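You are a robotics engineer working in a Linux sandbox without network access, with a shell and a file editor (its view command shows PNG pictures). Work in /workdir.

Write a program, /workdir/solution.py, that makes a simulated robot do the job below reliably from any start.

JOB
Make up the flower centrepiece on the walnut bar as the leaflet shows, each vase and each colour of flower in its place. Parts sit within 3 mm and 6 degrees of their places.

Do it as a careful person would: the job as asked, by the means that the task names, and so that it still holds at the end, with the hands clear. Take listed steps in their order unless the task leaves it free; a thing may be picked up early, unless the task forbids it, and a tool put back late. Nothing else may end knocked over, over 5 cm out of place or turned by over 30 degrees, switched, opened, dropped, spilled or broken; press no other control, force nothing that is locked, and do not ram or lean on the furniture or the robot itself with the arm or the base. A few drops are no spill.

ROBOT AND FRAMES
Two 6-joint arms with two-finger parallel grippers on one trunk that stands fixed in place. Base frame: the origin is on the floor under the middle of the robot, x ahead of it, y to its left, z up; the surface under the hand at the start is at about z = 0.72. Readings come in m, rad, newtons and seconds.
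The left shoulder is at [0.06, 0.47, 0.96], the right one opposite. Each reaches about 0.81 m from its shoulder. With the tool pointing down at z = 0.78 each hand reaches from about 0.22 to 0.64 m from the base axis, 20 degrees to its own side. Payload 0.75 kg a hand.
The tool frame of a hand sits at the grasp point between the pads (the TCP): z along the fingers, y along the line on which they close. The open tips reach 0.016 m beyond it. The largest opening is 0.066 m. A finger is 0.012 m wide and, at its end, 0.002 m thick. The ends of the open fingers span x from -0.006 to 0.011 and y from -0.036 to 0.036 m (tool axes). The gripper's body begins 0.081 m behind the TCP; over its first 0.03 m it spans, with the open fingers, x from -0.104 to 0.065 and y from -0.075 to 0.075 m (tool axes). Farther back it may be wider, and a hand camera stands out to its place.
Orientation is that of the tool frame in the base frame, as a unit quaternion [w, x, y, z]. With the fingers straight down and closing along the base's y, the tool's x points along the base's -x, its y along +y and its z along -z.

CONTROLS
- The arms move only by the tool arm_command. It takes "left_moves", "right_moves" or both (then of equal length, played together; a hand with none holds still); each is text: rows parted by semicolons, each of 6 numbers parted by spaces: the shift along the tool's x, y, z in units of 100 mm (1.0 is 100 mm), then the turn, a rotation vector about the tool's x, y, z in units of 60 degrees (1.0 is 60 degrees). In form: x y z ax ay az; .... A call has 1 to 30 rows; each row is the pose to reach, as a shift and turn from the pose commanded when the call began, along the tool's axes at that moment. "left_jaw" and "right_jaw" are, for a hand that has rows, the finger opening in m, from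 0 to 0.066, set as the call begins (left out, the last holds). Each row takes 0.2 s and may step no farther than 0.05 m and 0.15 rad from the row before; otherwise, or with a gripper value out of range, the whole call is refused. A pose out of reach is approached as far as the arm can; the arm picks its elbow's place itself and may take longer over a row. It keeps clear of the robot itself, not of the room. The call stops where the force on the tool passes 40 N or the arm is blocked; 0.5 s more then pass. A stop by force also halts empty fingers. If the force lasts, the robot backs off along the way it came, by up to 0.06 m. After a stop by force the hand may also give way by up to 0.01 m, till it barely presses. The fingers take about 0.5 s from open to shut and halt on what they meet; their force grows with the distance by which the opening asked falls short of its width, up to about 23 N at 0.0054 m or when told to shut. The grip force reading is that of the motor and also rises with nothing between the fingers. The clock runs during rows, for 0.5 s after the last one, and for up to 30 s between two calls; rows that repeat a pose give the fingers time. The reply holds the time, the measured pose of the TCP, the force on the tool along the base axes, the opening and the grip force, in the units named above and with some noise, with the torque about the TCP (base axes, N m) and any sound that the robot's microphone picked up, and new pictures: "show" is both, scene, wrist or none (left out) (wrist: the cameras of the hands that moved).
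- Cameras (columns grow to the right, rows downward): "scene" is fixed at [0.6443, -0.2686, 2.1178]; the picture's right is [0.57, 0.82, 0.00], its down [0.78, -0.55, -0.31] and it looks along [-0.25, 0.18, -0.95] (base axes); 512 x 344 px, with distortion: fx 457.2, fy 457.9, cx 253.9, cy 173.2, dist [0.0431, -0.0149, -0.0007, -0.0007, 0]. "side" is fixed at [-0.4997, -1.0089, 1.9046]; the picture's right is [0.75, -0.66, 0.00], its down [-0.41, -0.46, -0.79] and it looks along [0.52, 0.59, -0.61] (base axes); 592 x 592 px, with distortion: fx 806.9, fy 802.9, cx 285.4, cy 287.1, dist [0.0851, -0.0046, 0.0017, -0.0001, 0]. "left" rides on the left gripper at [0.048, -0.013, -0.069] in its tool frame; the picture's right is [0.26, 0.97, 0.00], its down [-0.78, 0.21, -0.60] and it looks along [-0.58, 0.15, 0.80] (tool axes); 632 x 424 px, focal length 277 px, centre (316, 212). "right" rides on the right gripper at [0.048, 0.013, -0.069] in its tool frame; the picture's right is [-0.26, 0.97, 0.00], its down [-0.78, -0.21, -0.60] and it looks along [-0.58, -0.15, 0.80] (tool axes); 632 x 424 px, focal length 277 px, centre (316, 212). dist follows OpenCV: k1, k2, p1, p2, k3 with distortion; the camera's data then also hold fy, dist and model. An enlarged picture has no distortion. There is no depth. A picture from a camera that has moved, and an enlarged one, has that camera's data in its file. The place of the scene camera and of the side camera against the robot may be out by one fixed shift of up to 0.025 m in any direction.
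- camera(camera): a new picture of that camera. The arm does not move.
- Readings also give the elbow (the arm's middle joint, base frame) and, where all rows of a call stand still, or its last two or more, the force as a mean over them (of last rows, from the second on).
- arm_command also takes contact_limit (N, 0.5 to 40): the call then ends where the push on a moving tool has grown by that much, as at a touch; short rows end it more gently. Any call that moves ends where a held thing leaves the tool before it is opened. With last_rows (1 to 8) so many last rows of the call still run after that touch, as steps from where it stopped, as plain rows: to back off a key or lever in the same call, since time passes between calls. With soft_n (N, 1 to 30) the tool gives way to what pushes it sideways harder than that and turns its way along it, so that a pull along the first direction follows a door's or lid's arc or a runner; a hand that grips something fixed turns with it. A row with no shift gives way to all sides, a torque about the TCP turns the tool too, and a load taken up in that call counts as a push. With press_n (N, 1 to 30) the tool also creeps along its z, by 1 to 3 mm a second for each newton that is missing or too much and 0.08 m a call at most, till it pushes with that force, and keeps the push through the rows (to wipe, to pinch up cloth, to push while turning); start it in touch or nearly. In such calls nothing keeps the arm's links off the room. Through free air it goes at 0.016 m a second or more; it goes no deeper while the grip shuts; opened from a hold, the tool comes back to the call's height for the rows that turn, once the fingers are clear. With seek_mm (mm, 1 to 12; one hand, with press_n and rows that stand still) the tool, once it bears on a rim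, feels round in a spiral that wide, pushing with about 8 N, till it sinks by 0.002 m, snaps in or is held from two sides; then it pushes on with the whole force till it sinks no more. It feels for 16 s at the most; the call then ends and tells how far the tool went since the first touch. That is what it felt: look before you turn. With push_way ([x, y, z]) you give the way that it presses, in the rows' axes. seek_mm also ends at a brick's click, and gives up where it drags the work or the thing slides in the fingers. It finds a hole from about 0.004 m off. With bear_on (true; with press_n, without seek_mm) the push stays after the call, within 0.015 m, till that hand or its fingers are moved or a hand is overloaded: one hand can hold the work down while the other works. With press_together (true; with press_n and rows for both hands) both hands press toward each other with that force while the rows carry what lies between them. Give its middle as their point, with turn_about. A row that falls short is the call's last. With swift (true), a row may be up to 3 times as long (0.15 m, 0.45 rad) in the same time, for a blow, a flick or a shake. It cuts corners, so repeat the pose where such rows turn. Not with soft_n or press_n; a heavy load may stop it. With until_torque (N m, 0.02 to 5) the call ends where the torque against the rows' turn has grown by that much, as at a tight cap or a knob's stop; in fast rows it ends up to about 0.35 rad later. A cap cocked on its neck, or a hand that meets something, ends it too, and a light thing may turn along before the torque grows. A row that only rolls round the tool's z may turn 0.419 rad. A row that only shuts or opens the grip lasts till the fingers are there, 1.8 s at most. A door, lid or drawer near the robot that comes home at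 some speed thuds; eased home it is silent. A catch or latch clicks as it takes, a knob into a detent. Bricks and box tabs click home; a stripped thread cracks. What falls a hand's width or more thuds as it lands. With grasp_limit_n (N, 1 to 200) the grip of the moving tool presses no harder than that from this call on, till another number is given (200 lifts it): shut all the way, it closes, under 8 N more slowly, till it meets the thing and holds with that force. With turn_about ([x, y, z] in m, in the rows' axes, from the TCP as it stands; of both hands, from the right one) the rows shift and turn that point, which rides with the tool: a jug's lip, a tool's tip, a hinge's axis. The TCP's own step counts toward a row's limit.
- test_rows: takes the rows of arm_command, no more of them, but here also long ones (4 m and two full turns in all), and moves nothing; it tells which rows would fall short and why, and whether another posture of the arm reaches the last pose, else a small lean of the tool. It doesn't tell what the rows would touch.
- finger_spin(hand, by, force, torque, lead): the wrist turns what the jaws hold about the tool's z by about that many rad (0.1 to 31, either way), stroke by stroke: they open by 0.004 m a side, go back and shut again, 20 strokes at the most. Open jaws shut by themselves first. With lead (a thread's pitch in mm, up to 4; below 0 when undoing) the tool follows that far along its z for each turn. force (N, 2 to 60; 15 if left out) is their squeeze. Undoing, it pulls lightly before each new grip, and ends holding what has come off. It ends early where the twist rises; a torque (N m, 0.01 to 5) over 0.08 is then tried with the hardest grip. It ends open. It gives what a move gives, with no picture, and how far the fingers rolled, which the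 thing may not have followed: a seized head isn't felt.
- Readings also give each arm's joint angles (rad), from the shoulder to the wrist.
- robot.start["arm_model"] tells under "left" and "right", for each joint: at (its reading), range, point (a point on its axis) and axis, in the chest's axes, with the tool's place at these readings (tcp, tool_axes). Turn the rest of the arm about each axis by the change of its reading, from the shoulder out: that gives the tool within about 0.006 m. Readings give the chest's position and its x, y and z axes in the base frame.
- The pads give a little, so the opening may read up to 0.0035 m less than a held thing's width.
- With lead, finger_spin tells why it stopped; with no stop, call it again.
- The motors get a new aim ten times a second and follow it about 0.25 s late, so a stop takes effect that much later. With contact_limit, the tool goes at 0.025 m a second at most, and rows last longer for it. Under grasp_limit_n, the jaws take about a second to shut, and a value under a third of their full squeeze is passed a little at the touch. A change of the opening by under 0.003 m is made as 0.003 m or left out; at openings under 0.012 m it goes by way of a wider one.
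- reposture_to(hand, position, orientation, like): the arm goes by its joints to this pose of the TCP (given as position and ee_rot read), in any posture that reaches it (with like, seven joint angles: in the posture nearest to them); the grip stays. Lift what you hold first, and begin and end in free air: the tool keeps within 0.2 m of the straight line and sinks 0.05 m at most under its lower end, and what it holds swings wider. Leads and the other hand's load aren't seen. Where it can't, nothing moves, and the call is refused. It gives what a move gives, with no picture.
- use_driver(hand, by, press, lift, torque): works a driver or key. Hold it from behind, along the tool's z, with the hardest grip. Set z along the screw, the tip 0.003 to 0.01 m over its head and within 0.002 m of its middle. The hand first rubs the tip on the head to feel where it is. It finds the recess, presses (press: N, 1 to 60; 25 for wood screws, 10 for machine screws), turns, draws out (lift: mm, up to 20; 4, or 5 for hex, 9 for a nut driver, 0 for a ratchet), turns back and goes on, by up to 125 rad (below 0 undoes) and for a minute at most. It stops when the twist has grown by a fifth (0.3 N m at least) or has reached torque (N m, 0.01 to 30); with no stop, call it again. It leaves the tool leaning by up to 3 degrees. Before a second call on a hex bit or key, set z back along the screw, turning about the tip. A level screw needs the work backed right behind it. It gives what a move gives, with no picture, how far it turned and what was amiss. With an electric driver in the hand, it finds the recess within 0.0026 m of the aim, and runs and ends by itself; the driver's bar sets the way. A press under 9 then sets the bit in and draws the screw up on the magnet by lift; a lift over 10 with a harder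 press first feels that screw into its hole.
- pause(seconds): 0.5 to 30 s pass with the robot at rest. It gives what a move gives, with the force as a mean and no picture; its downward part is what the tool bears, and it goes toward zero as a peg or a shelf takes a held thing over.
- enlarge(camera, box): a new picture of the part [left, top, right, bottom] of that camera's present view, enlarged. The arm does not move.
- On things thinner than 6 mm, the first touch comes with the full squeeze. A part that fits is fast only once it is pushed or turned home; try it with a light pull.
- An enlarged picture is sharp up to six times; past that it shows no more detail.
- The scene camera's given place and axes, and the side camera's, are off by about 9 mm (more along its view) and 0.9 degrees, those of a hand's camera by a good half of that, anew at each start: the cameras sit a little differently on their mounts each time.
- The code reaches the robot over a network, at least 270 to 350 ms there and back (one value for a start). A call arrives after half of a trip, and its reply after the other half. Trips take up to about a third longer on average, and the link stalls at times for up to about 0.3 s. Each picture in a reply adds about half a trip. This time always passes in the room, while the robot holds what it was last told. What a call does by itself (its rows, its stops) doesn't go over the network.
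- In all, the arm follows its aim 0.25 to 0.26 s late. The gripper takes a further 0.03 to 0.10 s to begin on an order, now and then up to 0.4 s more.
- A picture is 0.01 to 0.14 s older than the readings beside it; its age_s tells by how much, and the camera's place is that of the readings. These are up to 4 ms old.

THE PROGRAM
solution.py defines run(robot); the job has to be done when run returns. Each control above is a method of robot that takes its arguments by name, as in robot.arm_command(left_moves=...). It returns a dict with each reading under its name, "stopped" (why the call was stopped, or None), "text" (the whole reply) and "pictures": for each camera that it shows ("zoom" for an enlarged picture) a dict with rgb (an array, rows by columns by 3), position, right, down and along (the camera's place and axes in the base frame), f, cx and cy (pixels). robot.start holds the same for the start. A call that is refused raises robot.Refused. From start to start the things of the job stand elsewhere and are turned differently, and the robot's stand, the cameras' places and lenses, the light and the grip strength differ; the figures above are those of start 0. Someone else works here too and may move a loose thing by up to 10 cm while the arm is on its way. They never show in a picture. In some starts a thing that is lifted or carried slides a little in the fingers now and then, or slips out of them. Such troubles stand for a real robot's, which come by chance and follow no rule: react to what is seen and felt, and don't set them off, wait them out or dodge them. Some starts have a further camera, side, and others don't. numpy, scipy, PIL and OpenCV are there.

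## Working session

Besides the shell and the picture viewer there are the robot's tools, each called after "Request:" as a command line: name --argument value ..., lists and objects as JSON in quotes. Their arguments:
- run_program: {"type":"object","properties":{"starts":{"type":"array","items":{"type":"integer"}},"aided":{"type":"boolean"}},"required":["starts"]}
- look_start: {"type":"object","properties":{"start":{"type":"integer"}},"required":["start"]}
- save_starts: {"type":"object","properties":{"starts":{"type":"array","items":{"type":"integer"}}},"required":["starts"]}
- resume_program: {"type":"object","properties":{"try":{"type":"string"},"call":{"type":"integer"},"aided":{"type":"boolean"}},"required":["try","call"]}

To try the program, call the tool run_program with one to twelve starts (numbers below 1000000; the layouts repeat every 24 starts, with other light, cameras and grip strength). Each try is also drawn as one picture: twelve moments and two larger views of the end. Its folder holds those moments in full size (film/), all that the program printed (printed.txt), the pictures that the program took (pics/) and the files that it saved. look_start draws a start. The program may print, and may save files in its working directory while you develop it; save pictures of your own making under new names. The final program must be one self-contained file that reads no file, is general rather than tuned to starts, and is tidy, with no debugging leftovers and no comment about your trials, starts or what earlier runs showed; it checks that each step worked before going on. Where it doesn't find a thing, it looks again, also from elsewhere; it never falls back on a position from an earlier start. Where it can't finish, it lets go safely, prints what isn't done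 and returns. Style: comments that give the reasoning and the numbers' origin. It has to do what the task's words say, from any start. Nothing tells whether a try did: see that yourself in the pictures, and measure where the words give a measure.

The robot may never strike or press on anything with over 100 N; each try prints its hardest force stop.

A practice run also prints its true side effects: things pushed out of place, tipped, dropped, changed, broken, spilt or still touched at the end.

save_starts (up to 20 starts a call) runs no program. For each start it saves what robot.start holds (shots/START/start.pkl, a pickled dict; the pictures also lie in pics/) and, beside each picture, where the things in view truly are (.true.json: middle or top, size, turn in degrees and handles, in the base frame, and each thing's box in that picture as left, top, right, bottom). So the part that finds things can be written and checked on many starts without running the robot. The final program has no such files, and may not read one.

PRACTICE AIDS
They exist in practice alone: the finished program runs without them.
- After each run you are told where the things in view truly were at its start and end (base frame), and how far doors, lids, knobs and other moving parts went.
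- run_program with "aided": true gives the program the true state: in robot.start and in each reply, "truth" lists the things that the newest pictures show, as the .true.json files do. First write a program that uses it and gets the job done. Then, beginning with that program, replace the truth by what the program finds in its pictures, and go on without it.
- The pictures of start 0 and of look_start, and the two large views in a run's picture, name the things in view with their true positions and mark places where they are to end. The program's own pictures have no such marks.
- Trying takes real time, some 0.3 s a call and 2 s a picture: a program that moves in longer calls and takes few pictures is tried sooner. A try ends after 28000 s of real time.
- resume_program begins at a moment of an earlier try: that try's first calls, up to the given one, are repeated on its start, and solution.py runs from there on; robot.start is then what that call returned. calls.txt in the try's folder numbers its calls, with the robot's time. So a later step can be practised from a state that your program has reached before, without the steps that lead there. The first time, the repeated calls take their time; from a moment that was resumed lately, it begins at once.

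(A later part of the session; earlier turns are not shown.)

```bash
cd /workdir && cat src/g_survey.py src/h_plan.py
```

```text
# ------------------------------------------------------------------------- the view from above

def workplace(bar, step):
    """The xs and ys of the table round the bar: as far as the arms reach, and a margin."""
    return bar.top[0] + np.arange(-0.37, 0.33, step), bar.top[1] + np.arange(-0.62, 0.62, step)


class SceneCamera:
    def __init__(self, robot):
        self.robot = robot
        self.correction = np.zeros(6)

    def look(self, point=None, size=None):
        if point is None:
            self.whole = View(self.robot.camera(camera="scene")["pictures"]["scene"])
            return self.whole.nudged(self.correction)
        box = self.whole.nudged(self.correction).box_around(point, size)
        return View(self.robot.enlarge(camera="scene", box=box)["pictures"]["zoom"]).nudged(self.correction)

    def calibrate(self, bar):
        """Find the camera's pose from the bar, whose place the hands have measured."""
        seen = spot_bar(self.look(), bar.filled)
        if seen is None:
            raise Setback("the scene camera does not see the bar")
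        view = self.look(seen.top, 0.34)
        sight = Sight(lambda x: (view.nudged(x), bar), range(6))
        shift = np.r_[bar.top - seen.top, 0, 0, 0]
        x, _ = fit([sight], firm([0.02] * 3 + [0.012] * 3), (12, 8, 6, 4, 3, 2, 2), shift)
        agreed, shown = sight.agreement(x)
        note("scene camera", agreed, shown, x)  #DBG
        if agreed < 0.55 * shown:
            raise Setback("the bar is not where the hands saw it")
        self.correction = np.r_[self.correction[:3] + x[:3],
                                to_rotvec(from_rotvec(x[3:]) @ from_rotvec(self.correction[3:]))]

    def overview(self, bar, around=None):
        """Enlarged pictures joined into one that looks straight down, a millimetre to the pixel.

        It is sharp round the given points, or else all over.
        """
        whole = self.look()
        xs, ys = workplace(bar, 0.001)
        coarse, open_ = whole.plan(xs, ys, TABLE)
        joined = coarse.copy()
        cells = grid(xs[::20], ys[::20], [TABLE])
        wanted = open_[::20, ::20].ravel() & (np.sum(((cells - bar.top)[:, :2] / [0.29, 0.56]) ** 4, 1) < 1)
        if around is not None:
            wanted &= norm(cells[:, None] - [on_level(whole, point, TABLE) for point in around]).min(1) < 0.04
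        pixels = whole.project(cells)
        for _ in range(9):
            if wanted.sum() < (25 if around is None else 3):
                break
            box = whole.box_around(cells[len(cells) // 2], 0.42)
            half = (np.array(box[2:]) - box[:2]) / 2 - 3
            covers = np.all(abs(pixels[wanted] - pixels[::3, None]) < half, -1)
            # Cover the outermost cells first, so that no slivers are left over.
            weight = 1 + 50 * np.sum((cells[wanted] - cells[wanted].mean(0)) ** 2, -1)
            tile, inside = self.look(cells[::3][(covers @ weight).argmax()], 0.42).plan(xs, ys, TABLE)
            gain = coarse[inside].mean(0) / tile[inside].mean(0)  # each picture has its own exposure
            joined[inside] = tile[inside] * gain
            wanted &= ~inside[::20, ::20].ravel()
        f = (whole.eye[2] - TABLE) / 0.001
        corner = (whole.eye[:2] - [xs[0], ys[0]]) / 0.001 + 0.5
        return View({"rgb": joined, "position": whole.eye, "right": [0, 1, 0], "down": [1, 0, 0],
                     "along": [0, 0, -1], "f": f, "cx": corner[1], "cy": corner[0]})


def colours(view, local=True):
    """Lightness, greenness and blueness of each pixel as logarithms, less those of the table: of
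    all of it, or of that round about, as its sheen changes from place to place."""
    r, g, b = np.moveaxis(np.log(view.smooth + 8), -1, 0)
    image = np.dstack([g, g - r, b - r])
    wood = image[::4, ::4].reshape(-1, 3)
    wood = wood[(wood[:, 2] < -0.25) & (wood[:, 1] < 0) & (wood[:, 0] > np.median(wood[:, 0]) - 0.3)]
    image -= np.median(wood, 0)
    small, sheen = image[::4, ::4], np.zeros(3, np.float32)
    for most in (0.6, 0.3) * local:
        wood = np.all(abs(small - sheen) < [most + 0.1, 0.2, most], -1).astype(np.float32)
        weight = cv2.GaussianBlur(wood, (0, 0), 9)[..., None] + 0.02
        sheen = cv2.GaussianBlur(small * wood[..., None], (0, 0), 9) / weight
    return image - cv2.resize(sheen, image.shape[1::-1]) if local else image


def round_things(view, xs, ys, z, radii):
    """Where the picture has rings of these radii on the level z: (score, centre), best first."""
    picture, inside = view.plan(xs, ys, z, np.log(view.smooth + 20))
    gx, gy = (cv2.Sobel(picture, cv2.CV_32F, *order) / 8 for order in ((0, 1), (1, 0)))
    size = np.sum(gx ** 2 + gy ** 2, -1) + 0.02 ** 2
    # Doubling the edges' angle makes it the same for light on dark and for dark on light.
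    doubled = np.sum(gx ** 2 - gy ** 2, -1) / size, np.sum(2 * gx * gy, -1) / size
    x, y = np.mgrid[-27:28, -27:28] * (xs[1] - xs[0])
    band = sum(np.exp(-0.5 * ((np.hypot(x, y) - r) / 0.0006) ** 2) / r for r in radii)
    angle = 2 * np.arctan2(y, x)
    score = sum(cv2.filter2D(image * inside, -1, band * wave / band.sum())
                for image, wave in zip(doubled, (np.cos(angle), np.sin(angle))))
    peaks = np.argwhere((score == cv2.dilate(score, np.ones((15, 15)))) & (score > 0.3))
    return sorted(((score[i, j], np.array([xs[i], ys[j], z])) for i, j in peaks), key=lambda p: -p[0])


def colour_round(view, image, centre, radii, percentile=50):
    points = np.vstack([centre + r * ring(24) for r in radii])
    return np.percentile(sample(image, view.project(points)), percentile, 0)


def on_level(view, point, z):
    """The point on the level z that lies behind or before this one in the picture."""
    return view.eye + (point - view.eye) * (z - view.eye[2]) / (point[2] - view.eye[2])


def spot_parts(view, bar, block, leaflet, known, missed=()):
    """The upright parts besides the known ones, by the rings on their tops and by their colours.
    What a hand has twice missed at a place is not taken to stand there.

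    The limits lie midway between what the parts and what all else show in such pictures.
    """
    xs, ys = workplace(bar, 0.001)
    image = colours(view)
    found = []
    for score, centre in round_things(view, xs, ys, TABLE + 0.09, (0.009, 0.0128)):
        low, high = colour_round(view, image, centre, np.arange(0.002, 0.013, 0.002), [10, 90])
        if score > 0.7 and high[0] - low[0] > 0.5 and high[0] > -0.25 and high[2] > 0.25:
            # Glare may whiten the rim, so the side that faces the camera is asked for its colour too.
            side = centre + 0.011 * unit((view.eye - centre) * [1, 1, 0]) - np.outer(np.arange(0.015, 0.05, 0.005), UP)
            teal = np.clip(2 * (max(high[1], np.median(sample(image, view.project(side))[:, 1])) - 0.37), -0.5, 0.5)
            found += [(score + 0.5 + teal, "short", None, centre), (score + 0.5 - teal, "tall", None, centre)]
    for score, centre in round_things(view, xs, ys, BLOCK_FLOOR + 0.132, (HEART_RADIUS + 0.0005,)):
        heart, petals = (colour_round(view, image, centre, r) for r in ([0.003], [0.011, 0.014]))
        colour = "red" if petals[1] < -0.6 else "white" if petals[2] > -0.35 else "yellow"
        in_block = block and block.distance(centre - 0.11 * UP) < 0.005
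        if score > 0.48 and heart[2] < -0.4 and -0.3 < heart[1] < 0.7 and heart[0] > -0.8 and in_block:
            found.append((score + 1, "flower", colour, centre))
    # A cup's inner ring passes for a tealight and the other way round, but with a lower score.
    for kind in ("cup", "tealight"):
        radius, height = SHAPES[kind][:2]
        for score, centre in round_things(view, xs, ys, TABLE + height, (radius - 0.0002,)):
            light, green, _ = colour_round(view, image, centre, [0.006, 0.012])
            if score > 0.7 and abs(green) < 0.5 and (light > 0 or kind == "cup"):
                found.append((score, kind, None, centre))
    parts = list(known)
    for score, kind, colour, centre in sorted(found, key=lambda f: -f[0]):
        floor = BLOCK_FLOOR if kind == "flower" else TABLE
        height = SHAPES[kind][1]
        part = Part(kind, on_level(view, centre, floor + height) - height * UP, colour=colour)
        part.sunk = BLOCK_TOP - BLOCK_FLOOR if kind == "flower" else 0.0
        apart = all(norm(on_level(view, other.top, centre[2]) - centre) > 0.018 for other in parts)
        refuted = sum(other.kind == kind and norm(other.top - part.top) < 0.008 for other in missed) > 1
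        wanted = (kind, colour) in missing(parts)
        if wanted and apart and not refuted and on_open_table(part.foot, bar, leaflet, part.radius - 0.005):
            parts.append(part)
    return parts[len(known):]


def on_open_table(points, bar, leaflet, margin):
    """Whether points lie clear of the bar and of the leaflet, whose drawings show parts too."""
    clear = bar.distance(points * [1, 1, 0] + (TABLE + 0.015) * UP) > margin
    if leaflet:  # its lower edge is 0.078 before the middle of its box
        along = (points - leaflet.middle) @ leaflet.axes[:, 1]
        behind = (points - leaflet.middle) @ np.cross(leaflet.axes[:, 1], UP) + 0.078
        clear &= (abs(along) > leaflet.half[1]) | (behind < -margin)
    return clear


def spot_strays(view, part, bar, things):
    """Where the picture has patches of a part's colour that none of the known things explains, as
    points just over the table, those first that are nearest in size."""
    light, green, blue = np.moveaxis(colours(view), -1, 0)
    if part.colour == "red":
        patches = green < -0.8
    elif part.kind == "short":
        patches = (green > 0.35) & (blue > np.maximum(0.7, 0.9 * green))
    elif part.kind == "cup" or part.colour == "yellow":
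        patches = (blue < -0.5) & (abs(green) < 0.4) & (light > -0.4)
    else:
        patches = (blue > 0.25) & (abs(green) < 0.35) & (light > -0.5)
    patches = patches.astype(np.uint8)
    for thing in things:
        if isinstance(thing, Part) or isinstance(thing, Box) and thing.middle[2] > BLOCK_TOP:
            points = part_points(thing) if isinstance(thing, Part) else thing.corners()
            hull = cv2.convexHull(np.clip(view.project(points), -5000, 5000).astype(np.int32))
            cv2.fillConvexPoly(patches, hull, 0)
            cv2.polylines(patches, [hull], True, 0, 7)
    patches = cv2.morphologyEx(cv2.morphologyEx(patches, cv2.MORPH_CLOSE, np.ones((7, 7))), cv2.MORPH_OPEN, np.ones((5, 5)))
    size = 0.001 if part.kind == "flower" else 2 * part.radius * max(part.height, part.radius)
    found = []
    for stats, pixel in list(zip(*cv2.connectedComponentsWithStats(patches)[2:]))[1:]:
        point = on_level(view, view.eye + view.axes @ np.r_[(pixel - view.centre) / view.focal, 1], TABLE + 0.015)
        misfit = abs(np.log(stats[cv2.CC_STAT_AREA] / view.scale(point) ** 2 / size))
        if misfit < 1.8 and 0.22 < point[0] < bar.top[0] + 0.25 and abs(point[1] - bar.top[1]) < 0.58:
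            found.append((misfit, point))
    return [point for _, point in sorted(found, key=lambda f: f[0])]


def spot_block(view, bar):
    """The green block that holds the flowers, as a box round all that is green."""
    xs, ys = workplace(bar, 0.002)
    picture, inside = view.plan(xs, ys, BLOCK_TOP, colours(view, local=False))
    green = (picture[..., 1] > 0.6) & (picture[..., 2] < 0.9 * picture[..., 1]) & inside
    green = cv2.morphologyEx(green.astype(np.uint8), cv2.MORPH_OPEN, np.ones((4, 4)))
    green = cv2.morphologyEx(green, cv2.MORPH_CLOSE, np.ones((21, 21)))
    count, labels, stats, _ = cv2.connectedComponentsWithStats(green)
    if count < 2 or stats[1:, cv2.CC_STAT_AREA].max() < 1500:
        return None
    cells = np.argwhere(labels == 1 + stats[1:, cv2.CC_STAT_AREA].argmax())
    middle, size, angle = cv2.minAreaRect(cells.astype(np.float32))
    return Box([xs[0] + 0.002 * middle[0], ys[0] + 0.002 * middle[1], (TABLE + BLOCK_TOP) / 2],
               turn(2, np.radians(angle)), [0.001 * size[0], 0.001 * size[1], (BLOCK_TOP - TABLE) / 2])


def spot_leaflet(view, bar):
    """The leaflet behind the bar, by its lower edge: 0.505 wide, 0.205 high, leaning by 31 degrees."""
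    xs, ys = bar.top[0] + np.arange(-0.1, 0.33, 0.002), workplace(bar, 0.002)[1]
    picture, _ = view.plan(xs, ys, TABLE, colours(view, local=False))
    paper = ((picture[..., 2] > 0.15) & (abs(picture[..., 1]) < 0.4)).astype(np.float32)
    step = np.roll(paper, -2, 0) - np.maximum(np.roll(paper, 2, 0), np.roll(paper, 8, 0))
    best = (0.4, None)
    for yaw in np.radians(np.arange(-30, 30.1, 0.5)):
        kernel = np.zeros((255, 255), np.float32)
        np.add.at(kernel, tuple(np.round(127 + np.arange(-126, 127)[:, None] * turn(2, yaw)[:2, 1]).astype(int).T), 1 / 253)
        # Of two edges that are as good, the nearer one is the leaflet and the other the sill.
        score = cv2.filter2D(step, -1, kernel, borderType=cv2.BORDER_CONSTANT) - 0.001 * np.arange(len(xs))[:, None]
        row, column = np.unravel_index(score.argmax(), score.shape)
        if score.max() > best[0]:
            axes = turn(2, yaw) @ turn(1, np.radians(31))
            best = (score.max(), Box([xs[row], ys[column], TABLE] + axes @ [0.03, 0, 0.1025], axes, [0.03, 0.258, 0.105]))
    return best[1]


# ------------------------------------------------------------------------------------ planning

SOCKET_DEPTH = 0.018  # for vases and cups alike
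RECESS_DEPTH = 0.0075  # of a cup, for its tealight
BORE_DEPTH = 0.0625  # of a vase, for its flower
# How deep each kind is lowered into its hole before it is let go; the rest it slides by itself.
LOWERED = {"tall": 0.014, "short": 0.014, "cup": 0.011, "tealight": 0.004, "flower": BORE_DEPTH}
# A leaning part dips into its hole by radius x lean, about 1.5 mm, and the rim then centres it.
LEAN = {"tall": 0.11, "short": 0.11, "cup": 0.075, "tealight": 0.07, "flower": 0.0}
# A stem has a round end and 5 mm of play in its vase, so a flower always comes to lean on the rim:
# by 3 degrees if its foot is 1.7 mm toward that side, by 9 if that has slid to the other wall, as
# it does after any knock.  So it is let go leaning a little, just short of the floor and the rim.
STEM_PLAY, FLOWER_LEAN, STEM_AT_RIM = 0.0047, 0.03, 0.0035
BACK_OFF = 0.055  # the fingers come and go along their own axis from this far

# For each kind, the ways to hold it: the height over its foot, its thickness there, how far that
# point lies beyond the TCP (low parts are taken with the very tips), and the pitches of the hand in
# degrees (at the last one the camera nearly touches).  A tealight is held so high that the tips'
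# lowest corners end level with the cup's rim.  A flower is held by its stem or by its head, but
# not from straight above, where the head hides the stem from the camera.
GRASPS = {"tall": [(0.088, 0.026, 0.004, (0, 15, 30, 45, 55, 65, 75)), (0.068, 0.026, 0.004, (30, 45, 55, 65, 75))],
          "short": [(0.062, 0.026, 0.006, (0, 15, 30, 45, 55, 65, 72)), (0.066, 0.026, 0.010, (56, 62, 68, 74))],
          "cup": [(0.028, 0.046, 0.009, (0, 15, 30, 40, 48, 56))],
          "tealight": [(0.0135, 0.038, 0.010, (0,)), (0.0148, 0.038, 0.010, (15,)), (0.0158, 0.038, 0.010, (30, 40, 50))],
          "flower": [(height, 0.004, 0.006, (50, 62, 74)) for height in (0.088, 0.055)]
          + [(0.126, 0.040, 0.008, (20, 35, 50)), (0.126, 0.040, 0.009, (62, 72, 80))]}
# A fallen part may also be taken in any other way that leaves its top free for the other hand.
# Below zero the hand is rolled over; at 180 it comes at the foot.
ANY_PITCH = (50, 70, 90, 110, 130, 155, 180, -50, -70, -90, -110, -130)
FIRST_GRIPS = {"tall": [(0.025, 0.026, 0.008), (0.050, 0.026, 0.008)], "short": [(0.012, 0.026, 0.008), (0.030, 0.026, 0.008)],
               "cup": [(0.008, 0.046, 0.009)], "tealight": [(0.004, 0.038, 0.010)],
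               "flower": [(0.025, 0.004, 0.011), (0.055, 0.004, 0.010), (0.088, 0.004, 0.008), (0.126, 0.040, 0.007)]}
HEADINGS = np.radians(np.arange(-180, 180, 4))


class Limb:
    def __init__(self, start, end):
        self.start, self.way = start, end - start

    def distance(self, points):
        share = np.clip((points - self.start) @ self.way / (self.way @ self.way), 0, 1)
        return norm(points - self.start - share[..., None] * self.way) - 0.045


def arm_solids(arm, q=None, width=None):
    """An arm as the other one has to avoid it; the margin is for what the boxes leave out."""
    q = arm.q if q is None else q
    elbow, wrist, _, _ = links(q)
    return [Hand(*arm.pose(q), arm.width if width is None else width, 0.012),
            Limb(arm.shoulder, arm.shoulder + elbow), Limb(arm.shoulder + elbow, arm.shoulder + wrist)]


def part_points(part):
    """Points over a part's surface."""
    across = frame_about(part.axis)
    rings = [(part.radius, h) for h in np.linspace(0, part.height, int(part.height / 0.015) + 2)]
    if part.kind == "flower":
        rings += [(HEAD_RADIUS, part.height), (HEAD_RADIUS, part.height - HEAD_HEIGHT)]
    return np.vstack([part.foot + h * part.axis + r * ring(12) @ across.T for r, h in rings])


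def clearance(arm, postures, width, solids, load=None, floor=TABLE):
    """The least gap in each posture between the solids or the table and the hand, the forearm and
    a load (points in tool axes).  The gripper's body is known less well than its tips."""
    points = hand_points(width)
    doubt, tips = 0.03 * norm(points), np.flatnonzero(points[:, 2] > 0)
    if load is not None:
        points, doubt = np.vstack([points, load]), np.r_[doubt, np.zeros(len(load))]
    elbow, wrist, tcp, axes = links(postures)
    share = np.linspace(0, 1, 7)[:, None]
    points = arm.shoulder + np.concatenate([tcp[:, None] + points @ np.swapaxes(axes, 1, 2),
                                            wrist[:, None] + share * (elbow - wrist)[:, None]], 1)
    doubt = np.r_[doubt, np.full(7, 0.05)]
    points[:, tips, 2] += 0.004  # it does no harm if the tips brush what is under them
    gap = (points[..., 2] - floor - doubt).min(1)
    for solid in solids:
        # The whole gripper lies within 0.17 of a point 0.11 behind the TCP.
        near = solid.distance(arm.shoulder + tcp - 0.11 * axes[..., 2]) < 0.24 + 0.2 * isinstance(solid, (Hand, Limb))
        if near.any():
            gap[near] = np.minimum(gap[near], (solid.distance(points[near]) - doubt).min(1))
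    return gap


class Grasp:
    """How an arm holds a part; the heading is free at each end, as all parts are round."""

    def __init__(self, arm, kind, height, thickness, beyond, pitch):
        self.arm, self.height, self.thickness, self.pitch = arm, height, thickness, pitch
        self.name = (arm.side, height, pitch)
        self.axis = UP @ tool_axes(0, np.radians(pitch))  # the part's axis and foot in tool axes
        self.pads = np.array([FINGER_MIDDLE, 0, beyond])  # the point between the pads that holds it
        self.foot = self.pads - height * self.axis
        self.worth = 1 - 0.0017 * abs(pitch) - 20 * (beyond - 0.004)  # steep and deep grips are firmest
        self.by_stem = thickness < 0.01
        self.opening = thickness + (0.020 if self.by_stem else 0.014)
        # Fingers that leave a tealight must not come to grip the cup under it.
        self.release = thickness + (0.015 if self.by_stem or kind == "tealight" else 0.008)

    def pose(self, foot, heading, axis=UP):
        """The hand's pose that puts the part there, with the fingers toward the heading."""
        axes = frame_about(self.axis).T
        axes = frame_about(axis) @ turn(2, heading + np.pi / 2 - np.arctan2(axes[1, 1], axes[0, 1])) @ axes
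        return foot - axes @ self.foot, axes

    def solids(self, part, heading):
        """The arm as it will be when it has left the part there, and when it has backed off."""
        tcp, axes = self.pose(part.foot, heading, part.axis)
        return [solid for back in (0, BACK_OFF)
                for solid in arm_solids(self.arm, self.arm.solve(tcp - back * axes[:, 2], axes), self.release)]

    def room(self, part):
        """How well the arm reaches the part with its best heading, whatever may be in the way."""
        return self.arm.room(self.arm.solve(*self.pose(part.foot, HEADINGS, part.axis))).max()

    def merits(self, part, width, solids, lean=0.0, facing=None):
        """The merit of each heading for taking or leaving the part where it is; below 0 for no way.

        The hand must be clear at the part, backed off from it, and with the part raised out of
        its hole; with a lean, also while the part leans outward by that much over the hole.
        Headings along facing, or against it, are preferred.
        """
        arm = self.arm
        tcp, axes = self.pose(part.foot, HEADINGS, part.axis)
        back, rise = -BACK_OFF * axes[..., 2], part.way_out()
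        stages = [(tcp + shift, axes) for shift in (0, 0.4 * back, back, rise / 2, rise)]
        if lean:
            leaning = unit(UP + lean * unit((part.foot - arm.shoulder) * [1, 1, 0]))
            stages += [self.pose(part.foot + shift, HEADINGS, leaning) for shift in (rise / 3, rise)]
        q = np.array([arm.solve(*stage) for stage in stages])
        room = np.where(abs(q - q[0]).max((0, 2)) < 1.0, arm.room(q).min(0), -1)
        gap = np.where(room > 0, 1.0, -1.0)
        # The way up from the backed-off place matters under the heads of flowers.
        upward = [arm.solve(tcp + back + height * UP, axes) for height in (0.025, 0.05)]
        for stage, postures in enumerate(list(q) + upward):
            open_ = gap > 0
            if open_.any():
                shut = 3 <= stage < len(q)
                gap[open_] = np.minimum(gap[open_], clearance(arm, postures[open_], self.thickness if shut else width,
                                                              solids + [part] * (self.by_stem and not shut)))
        merit = np.minimum(gap / 0.007, 1.0) - 0.1 + 0.2 * np.minimum(gap / 0.02, 1.0)
        ease = (0.5 + 0.5 * np.minimum(room / 0.35, 1)) * (1 - 0.03 * abs(q[0, :, 5]))
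        if facing is not None:
            ease *= 1 - 0.5 * np.sin(HEADINGS - facing) ** 2
        return np.where(merit > 0, merit * ease, -1)


def best_heading(merits):
    return merits.max(), HEADINGS[merits.argmax()]


def grasps_for(arms, kind, fallen=False):
    ways = GRASPS[kind] + [(*grip, ANY_PITCH) for grip in FIRST_GRIPS[kind] if fallen]
    return [Grasp(arm, kind, *grip, pitch) for arm in arms for *grip, pitches in ways for pitch in pitches]
```

```bash
cd /workdir && cat src/i_table.py
```

```text
# ------------------------------------------------------------------- moving about and measuring

# The share of a part's outline that agreed, the part as measured, and the doubt left of its tilt.
Measured = collections.namedtuple("Measured", "share part doubt")


def better(*measurements):
    return max(measurements, key=lambda measured: measured.share)


class Workplace:
    """What is known of the table, and the ways of moving over it and of looking at it."""

    def __init__(self, robot):
        self.robot = robot
        self.arms = [Arm(robot, "left"), Arm(robot, "right")]
        self.camera = SceneCamera(robot)
        self.bar = self.block = self.leaflet = None
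        self.parts = []
        self.missed = []  # parts that a hand did not find where the scene camera had seen them
        self.setbacks, self.chance = 0, np.random.default_rng(0)
        # The platform that the arms stand on, with the 0.02 that the robot keeps from it.
        self.bounds = [Box([-0.1, 0, 0.79], np.eye(3), [0.3, 0.62, 0.065])]

    def other(self, arm):
        return self.arms[1 - self.arms.index(arm)]

    def things(self, *without):
        for arm in self.arms:
            if arm.held:
                arm.carried()
        names = [getattr(thing, "name", thing) for thing in without]
        return [t for t in [self.bar, self.block, self.leaflet] + self.parts + self.bounds
                if t and getattr(t, "name", t) not in names]

    def seat(self, kind, index):
        """A part of that kind as it will stand at that socket."""
        floor = self.bar.socket(index) - SOCKET_DEPTH * UP
        depth, under = {"tealight": (RECESS_DEPTH, "cup"),
                        "flower": (BORE_DEPTH, "tall" if index % 2 else "short")}.get(kind, (SOCKET_DEPTH, None))
        part = Part(kind, floor + (SHAPES[under][1] - depth if under else 0) * UP)
        part.sunk, part.place = depth, index
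        if kind == "flower":  # tall ones lean back and short ones forward, which leaves room for the fingers
            part.axis = unit(UP + (1 if index % 2 else -1) * FLOWER_LEAN * self.bar.axes[:, 1])
        return part

    def set_bar(self, bar):
        """Note a new place of the bar, and of all that rides on it."""
        placed = [part for part in self.parts if part.place is not None]
        for part in placed:
            part.foot = part.foot + bar.socket(part.place) - self.bar.socket(part.place)
        self.bar, bar.filled = bar, tuple(part.place for part in placed)

    def park(self, *arms):
        for arm in arms:
            if abs(arm.q - arm.parked()).max() > 0.1:
                self.travel(arm, arm.parked())
            if not arm.aim_known:
                arm.settle_at(arm.parked())

    def way(self, arm, goal, width):
        """Up, across and down again, no higher than it takes to pass everything by 0.015.

        Returns the postures and by how much the worst of them is clearer than it has to be.
        """
        solids, other = self.things(arm.held), arm_solids(self.other(arm))
        load = part_points(arm.held.at(arm.grasp.foot, arm.grasp.axis)) if arm.held else None
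        ends = clearance(arm, np.array([arm.q, goal]), width, solids, load)
        best = (-np.inf, None)
        for height in np.arange(0.78, 1.18, 0.03):
            up, down = arm.raised(arm.q, height), arm.raised(goal, height)[::-1]
            across = arm.swing(up[-1], down[0], count=int(abs(up[-1] - down[0]).max() / 0.1) + 4)
            path = np.clip(np.vstack([up, across, down]), *(JOINT_ENDS + arm.calibration[:6]))
            wanted = np.r_[np.full(len(up), min(ends[0] - 0.002, 0.004)), np.full(len(across), 0.015),
                           np.full(len(down), min(ends[1] - 0.002, 0.006))]
            apart = clearance(arm, path, width, other, load, floor=0.0)
            spare = min((clearance(arm, path, width, solids, load) - wanted).min(),
                        apart.min() - min(apart[0] - 0.001, 0.008), (arm.room(path).min() + 0.14) / 5)
            if abs(np.diff(path, axis=0)).max() < 0.9 and spare > best[0]:
                best = (spare, list(path[1:]) + [goal])
            if best[0] >= 0:
                break
        note("way", arm.side, height, best[0])  #DBG
        return best

    def travel(self, arm, goal, jaw=None):
        """Go to a posture; the other arm is sent home first if it is in the way and has nothing."""
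        width = arm.width if jaw is None else max(jaw, arm.width)
        spare, path = self.way(arm, goal, width)
        other = self.other(arm)
        if spare < 0 and not other.held and abs(other.q - other.parked()).max() > 0.1:
            room, out_of_the_way = self.way(other, other.parked(), other.width)
            if room > max(spare, -0.008):
                other.follow(out_of_the_way)
                spare, path = self.way(arm, goal, width)
        if spare < -0.008:
            raise Setback("no clear way for the %s arm" % arm.side)
        arm.follow(path, jaw=jaw)

    def watch(self, arm, targets, bearing, slope, coming=()):
        """Bring this arm's camera to where it sees the target points, if it can be along that
        bearing (or against it) and looking down by that slope.  It also keeps clear of the solids
        that are coming.  After setbacks, chance has a say, so that it looks from elsewhere."""
        solids = self.things() + arm_solids(self.other(arm))
        middle = targets.mean(0)
        bearings, slopes, distance, short = grid(np.radians(np.arange(-110, 111, 10)), np.radians([20, 28, 36, 46, 56]),
                                                 [0.17, 0.21, 0.26, 0.33, 0.42], np.radians([10, 22])).T
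        bearings = bearings + bearing_of(middle - arm.shoulder)
        ray = np.stack([np.cos(bearings) * np.cos(slopes), np.sin(bearings) * np.cos(slopes), -np.sin(slopes)], 1)
        # The camera looks 36 degrees ahead of the fingers; the target is to lie short of its axis.
        axes = tool_axes(bearings, np.radians(90 - 36) - slopes + short)
        q = arm.solve(middle - distance[:, None] * ray - axes @ CAMERA_IN_TOOL, axes)
        eye, ahead = camera_ahead(arm, q)
        outside = np.mean(angle_between(targets - eye[:, None], ahead[:, None]) > 0.72, 1)
        merit = (abs(np.cos(bearings - bearing)) - 1.5 * distance - abs(slopes - slope) + np.minimum(arm.room(q), 0.2)
                 - 0.04 * abs(q - arm.q).max(1) - 2 * outside + 0.07 * min(self.setbacks, 3) * self.chance.normal(size=len(q)))
        good = []
        for i in np.argsort(-merit):
            if len(good) > 5 and merit[i] < sorted(good)[-6][0]:
                break
            if arm.room(q[i]) > 0.03 and clearance(arm, q[i:i + 1], JAW_MAX, solids + list(coming))[0] > 0.02:
                hidden = shadow(eye[i], solids + [Hand(*arm.pose(q[i]), JAW_MAX, boxes=[])], -0.001)(targets)
                good.append((merit[i] - 2 * hidden.mean(), i))
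        for score, i in sorted(good, reverse=True)[:12]:
            spare, path = self.way(arm, q[i], JAW_MAX)
            if spare > -0.003:
                note("watch", arm.side, score, distance[i], np.degrees([bearings[i] - bearing, slopes[i]]))  #DBG
                arm.follow(path, jaw=JAW_MAX)
                return arm.look()
        raise Setback("the %s hand finds no place to look from" % arm.side)

    def hidden_from(self, view, thing):
        """A test for the points of a thing that others cover in this picture."""
        hands = [solid for arm in self.arms for solid in arm_solids(arm)]
        if view.arm:
            hands = [Hand(*view.arm.pose(view.joints + view.arm.calibration[:6]), view.width, boxes=[]),
                     Hand(*self.other(view.arm).pose(), self.other(view.arm).width)]
        return shadow(view.eye, self.things(thing) + hands, 0.001)

    def search(self, views, groups, shifts, possible=None, coarse=False):
        """Of groups of parts, each tried at all the shifts, the one that lies best along the edges.

        The groups hold the same parts in different poses; what covers them is taken from the first,
        unless the search is coarse.  possible(part, shifts) may rule some out.
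        """
        scores = np.zeros((len(groups), len(shifts)))
        for view in views:
            directions = edge_directions(view, max(1.0, (0.0018 if coarse else 0.0006) * view.scale(groups[0][0].middle)))
            keeps = [coarse or ~self.hidden_from(view, part)(part.outline(view.eye).points) for part in groups[0]]
            for row, group in zip(scores, groups):
                for part, keep in zip(group, keeps):
                    row += edge_scores(view, directions, part.outline(view.eye), keep, shifts)
        if possible:
            scores[~np.array([possible(group[0], shifts) for group in groups])] = -np.inf
        group, shift = np.unravel_index(scores.argmax(), scores.shape)
        return [part.at(part.foot + shifts[shift], part.axis) for part in groups[group]]

    def search_tips(self, views, part, height, most, shifts, possible=None):
        """The best of a part's poses when it is tipped by up to most about that height, and shifted."""
        step = 0.0022 / max(height, part.height - height, part.radius)
        steps = step * np.arange(-int(most / step), int(most / step) + 1)
        tips = sorted((tip for tip in grid(steps, steps) if norm(tip) <= most), key=norm)
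        return self.search(views, [[part.tipped(tip, height)] for tip in tips], shifts, possible)[0]

    def bar_models(self, parts):
        """The bar and the vases and cups among the parts that sit in it, each with a function that
        gives it for a shift of the bar."""
        bar = self.bar
        return [(bar, bar.moved)] + [
            (part, lambda x, p=part: p.at(p.foot + bar.moved(x).socket(p.place) - bar.socket(p.place), p.axis))
            for part in parts if part.seated and part.mouth]

    def align(self, views, socket, but):
        """Fit the bar's place and the cameras' poses to the bar and to the vases and cups near a
        socket, but for one part.  Returns the views as corrected."""
        snap("align", self, but, views, socket)  #DBG
        bar = self.bar
        models = self.bar_models(part for part in self.parts
                                 if part is not but and norm((part.foot - bar.socket(socket))[:2]) < 0.06)
        owns = 3 + np.arange(6 * len(views)).reshape(-1, 6)
        sights = [Sight(lambda x, v=view, k=own, m=model: (v.nudged(x[k]), m(x[:3])), [0, 1, 2, *own],
                        self.hidden_from(view, thing)) for thing, model in models for view, own in zip(views, owns)]
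        prior = block_diag(firm([0.0012, 0.0012, 0.003]), *[view.firmness for view in views])
        agreed, shown, x, information = fit_near_or_far(sights, prior)
        note("align", agreed, shown, (1000 * x[:3]).round(1), (1000 * x[3:].reshape(-1, 6)[:, :3]).round(1).tolist())  #DBG
        if shown > 60 and agreed < 0.4 * shown:
            raise Setback("the bar is not where it was")
        self.set_bar(bar.moved(x[:3]))
        views = [view.nudged(x[own]) for view, own in zip(views, owns)]
        for view, own in zip(views, owns):  # the edges' own bias of about 0.2 mm remains
            view.firmness = np.linalg.inv(np.linalg.inv(information[np.ix_(own, own)]) + np.diag([2e-4 ** 2] * 3 + [0] * 3))
        return views

    def measure(self, part, views, spread, reaches=NEAR):
        """Fit a part to pictures; spread is that of its shift and tip."""
        snap("measure", self, part, views, spread, reaches)  #DBG
        owns = 5 + np.arange(6 * len(views)).reshape(-1, 6)
        sights = [Sight(lambda x, v=view, k=own: (v.nudged(x[k]), part.moved(x[:5])), [0, 1, 2, 3, 4, *own],
                        self.hidden_from(view, part)) for view, own in zip(views, owns)]
        x, information = fit(sights, block_diag(firm(spread), *[view.firmness for view in views]), reaches)
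        agreed, shown = np.transpose([sight.agreement(x) for sight in sights])
        # A pose that suits one picture only is wrong, however much of the part that one shows.
        share = min(agreed.sum() / max(shown.sum(), 30), np.min((agreed + 6) / (shown + 6)) + 0.1)
        doubt = np.sqrt(np.linalg.eigvalsh(np.linalg.inv(information)[3:5, 3:5])[-1])
        note("measure", part.kind, np.stack([agreed, shown], 1).tolist(), (1000 * x[:5]).round(1), "%.2f %.3f" % (share, doubt))  #DBG
        _S['last'] = sights, x, agreed, shown  #DBG
        return Measured(share, part.moved(x[:5]), doubt)
```

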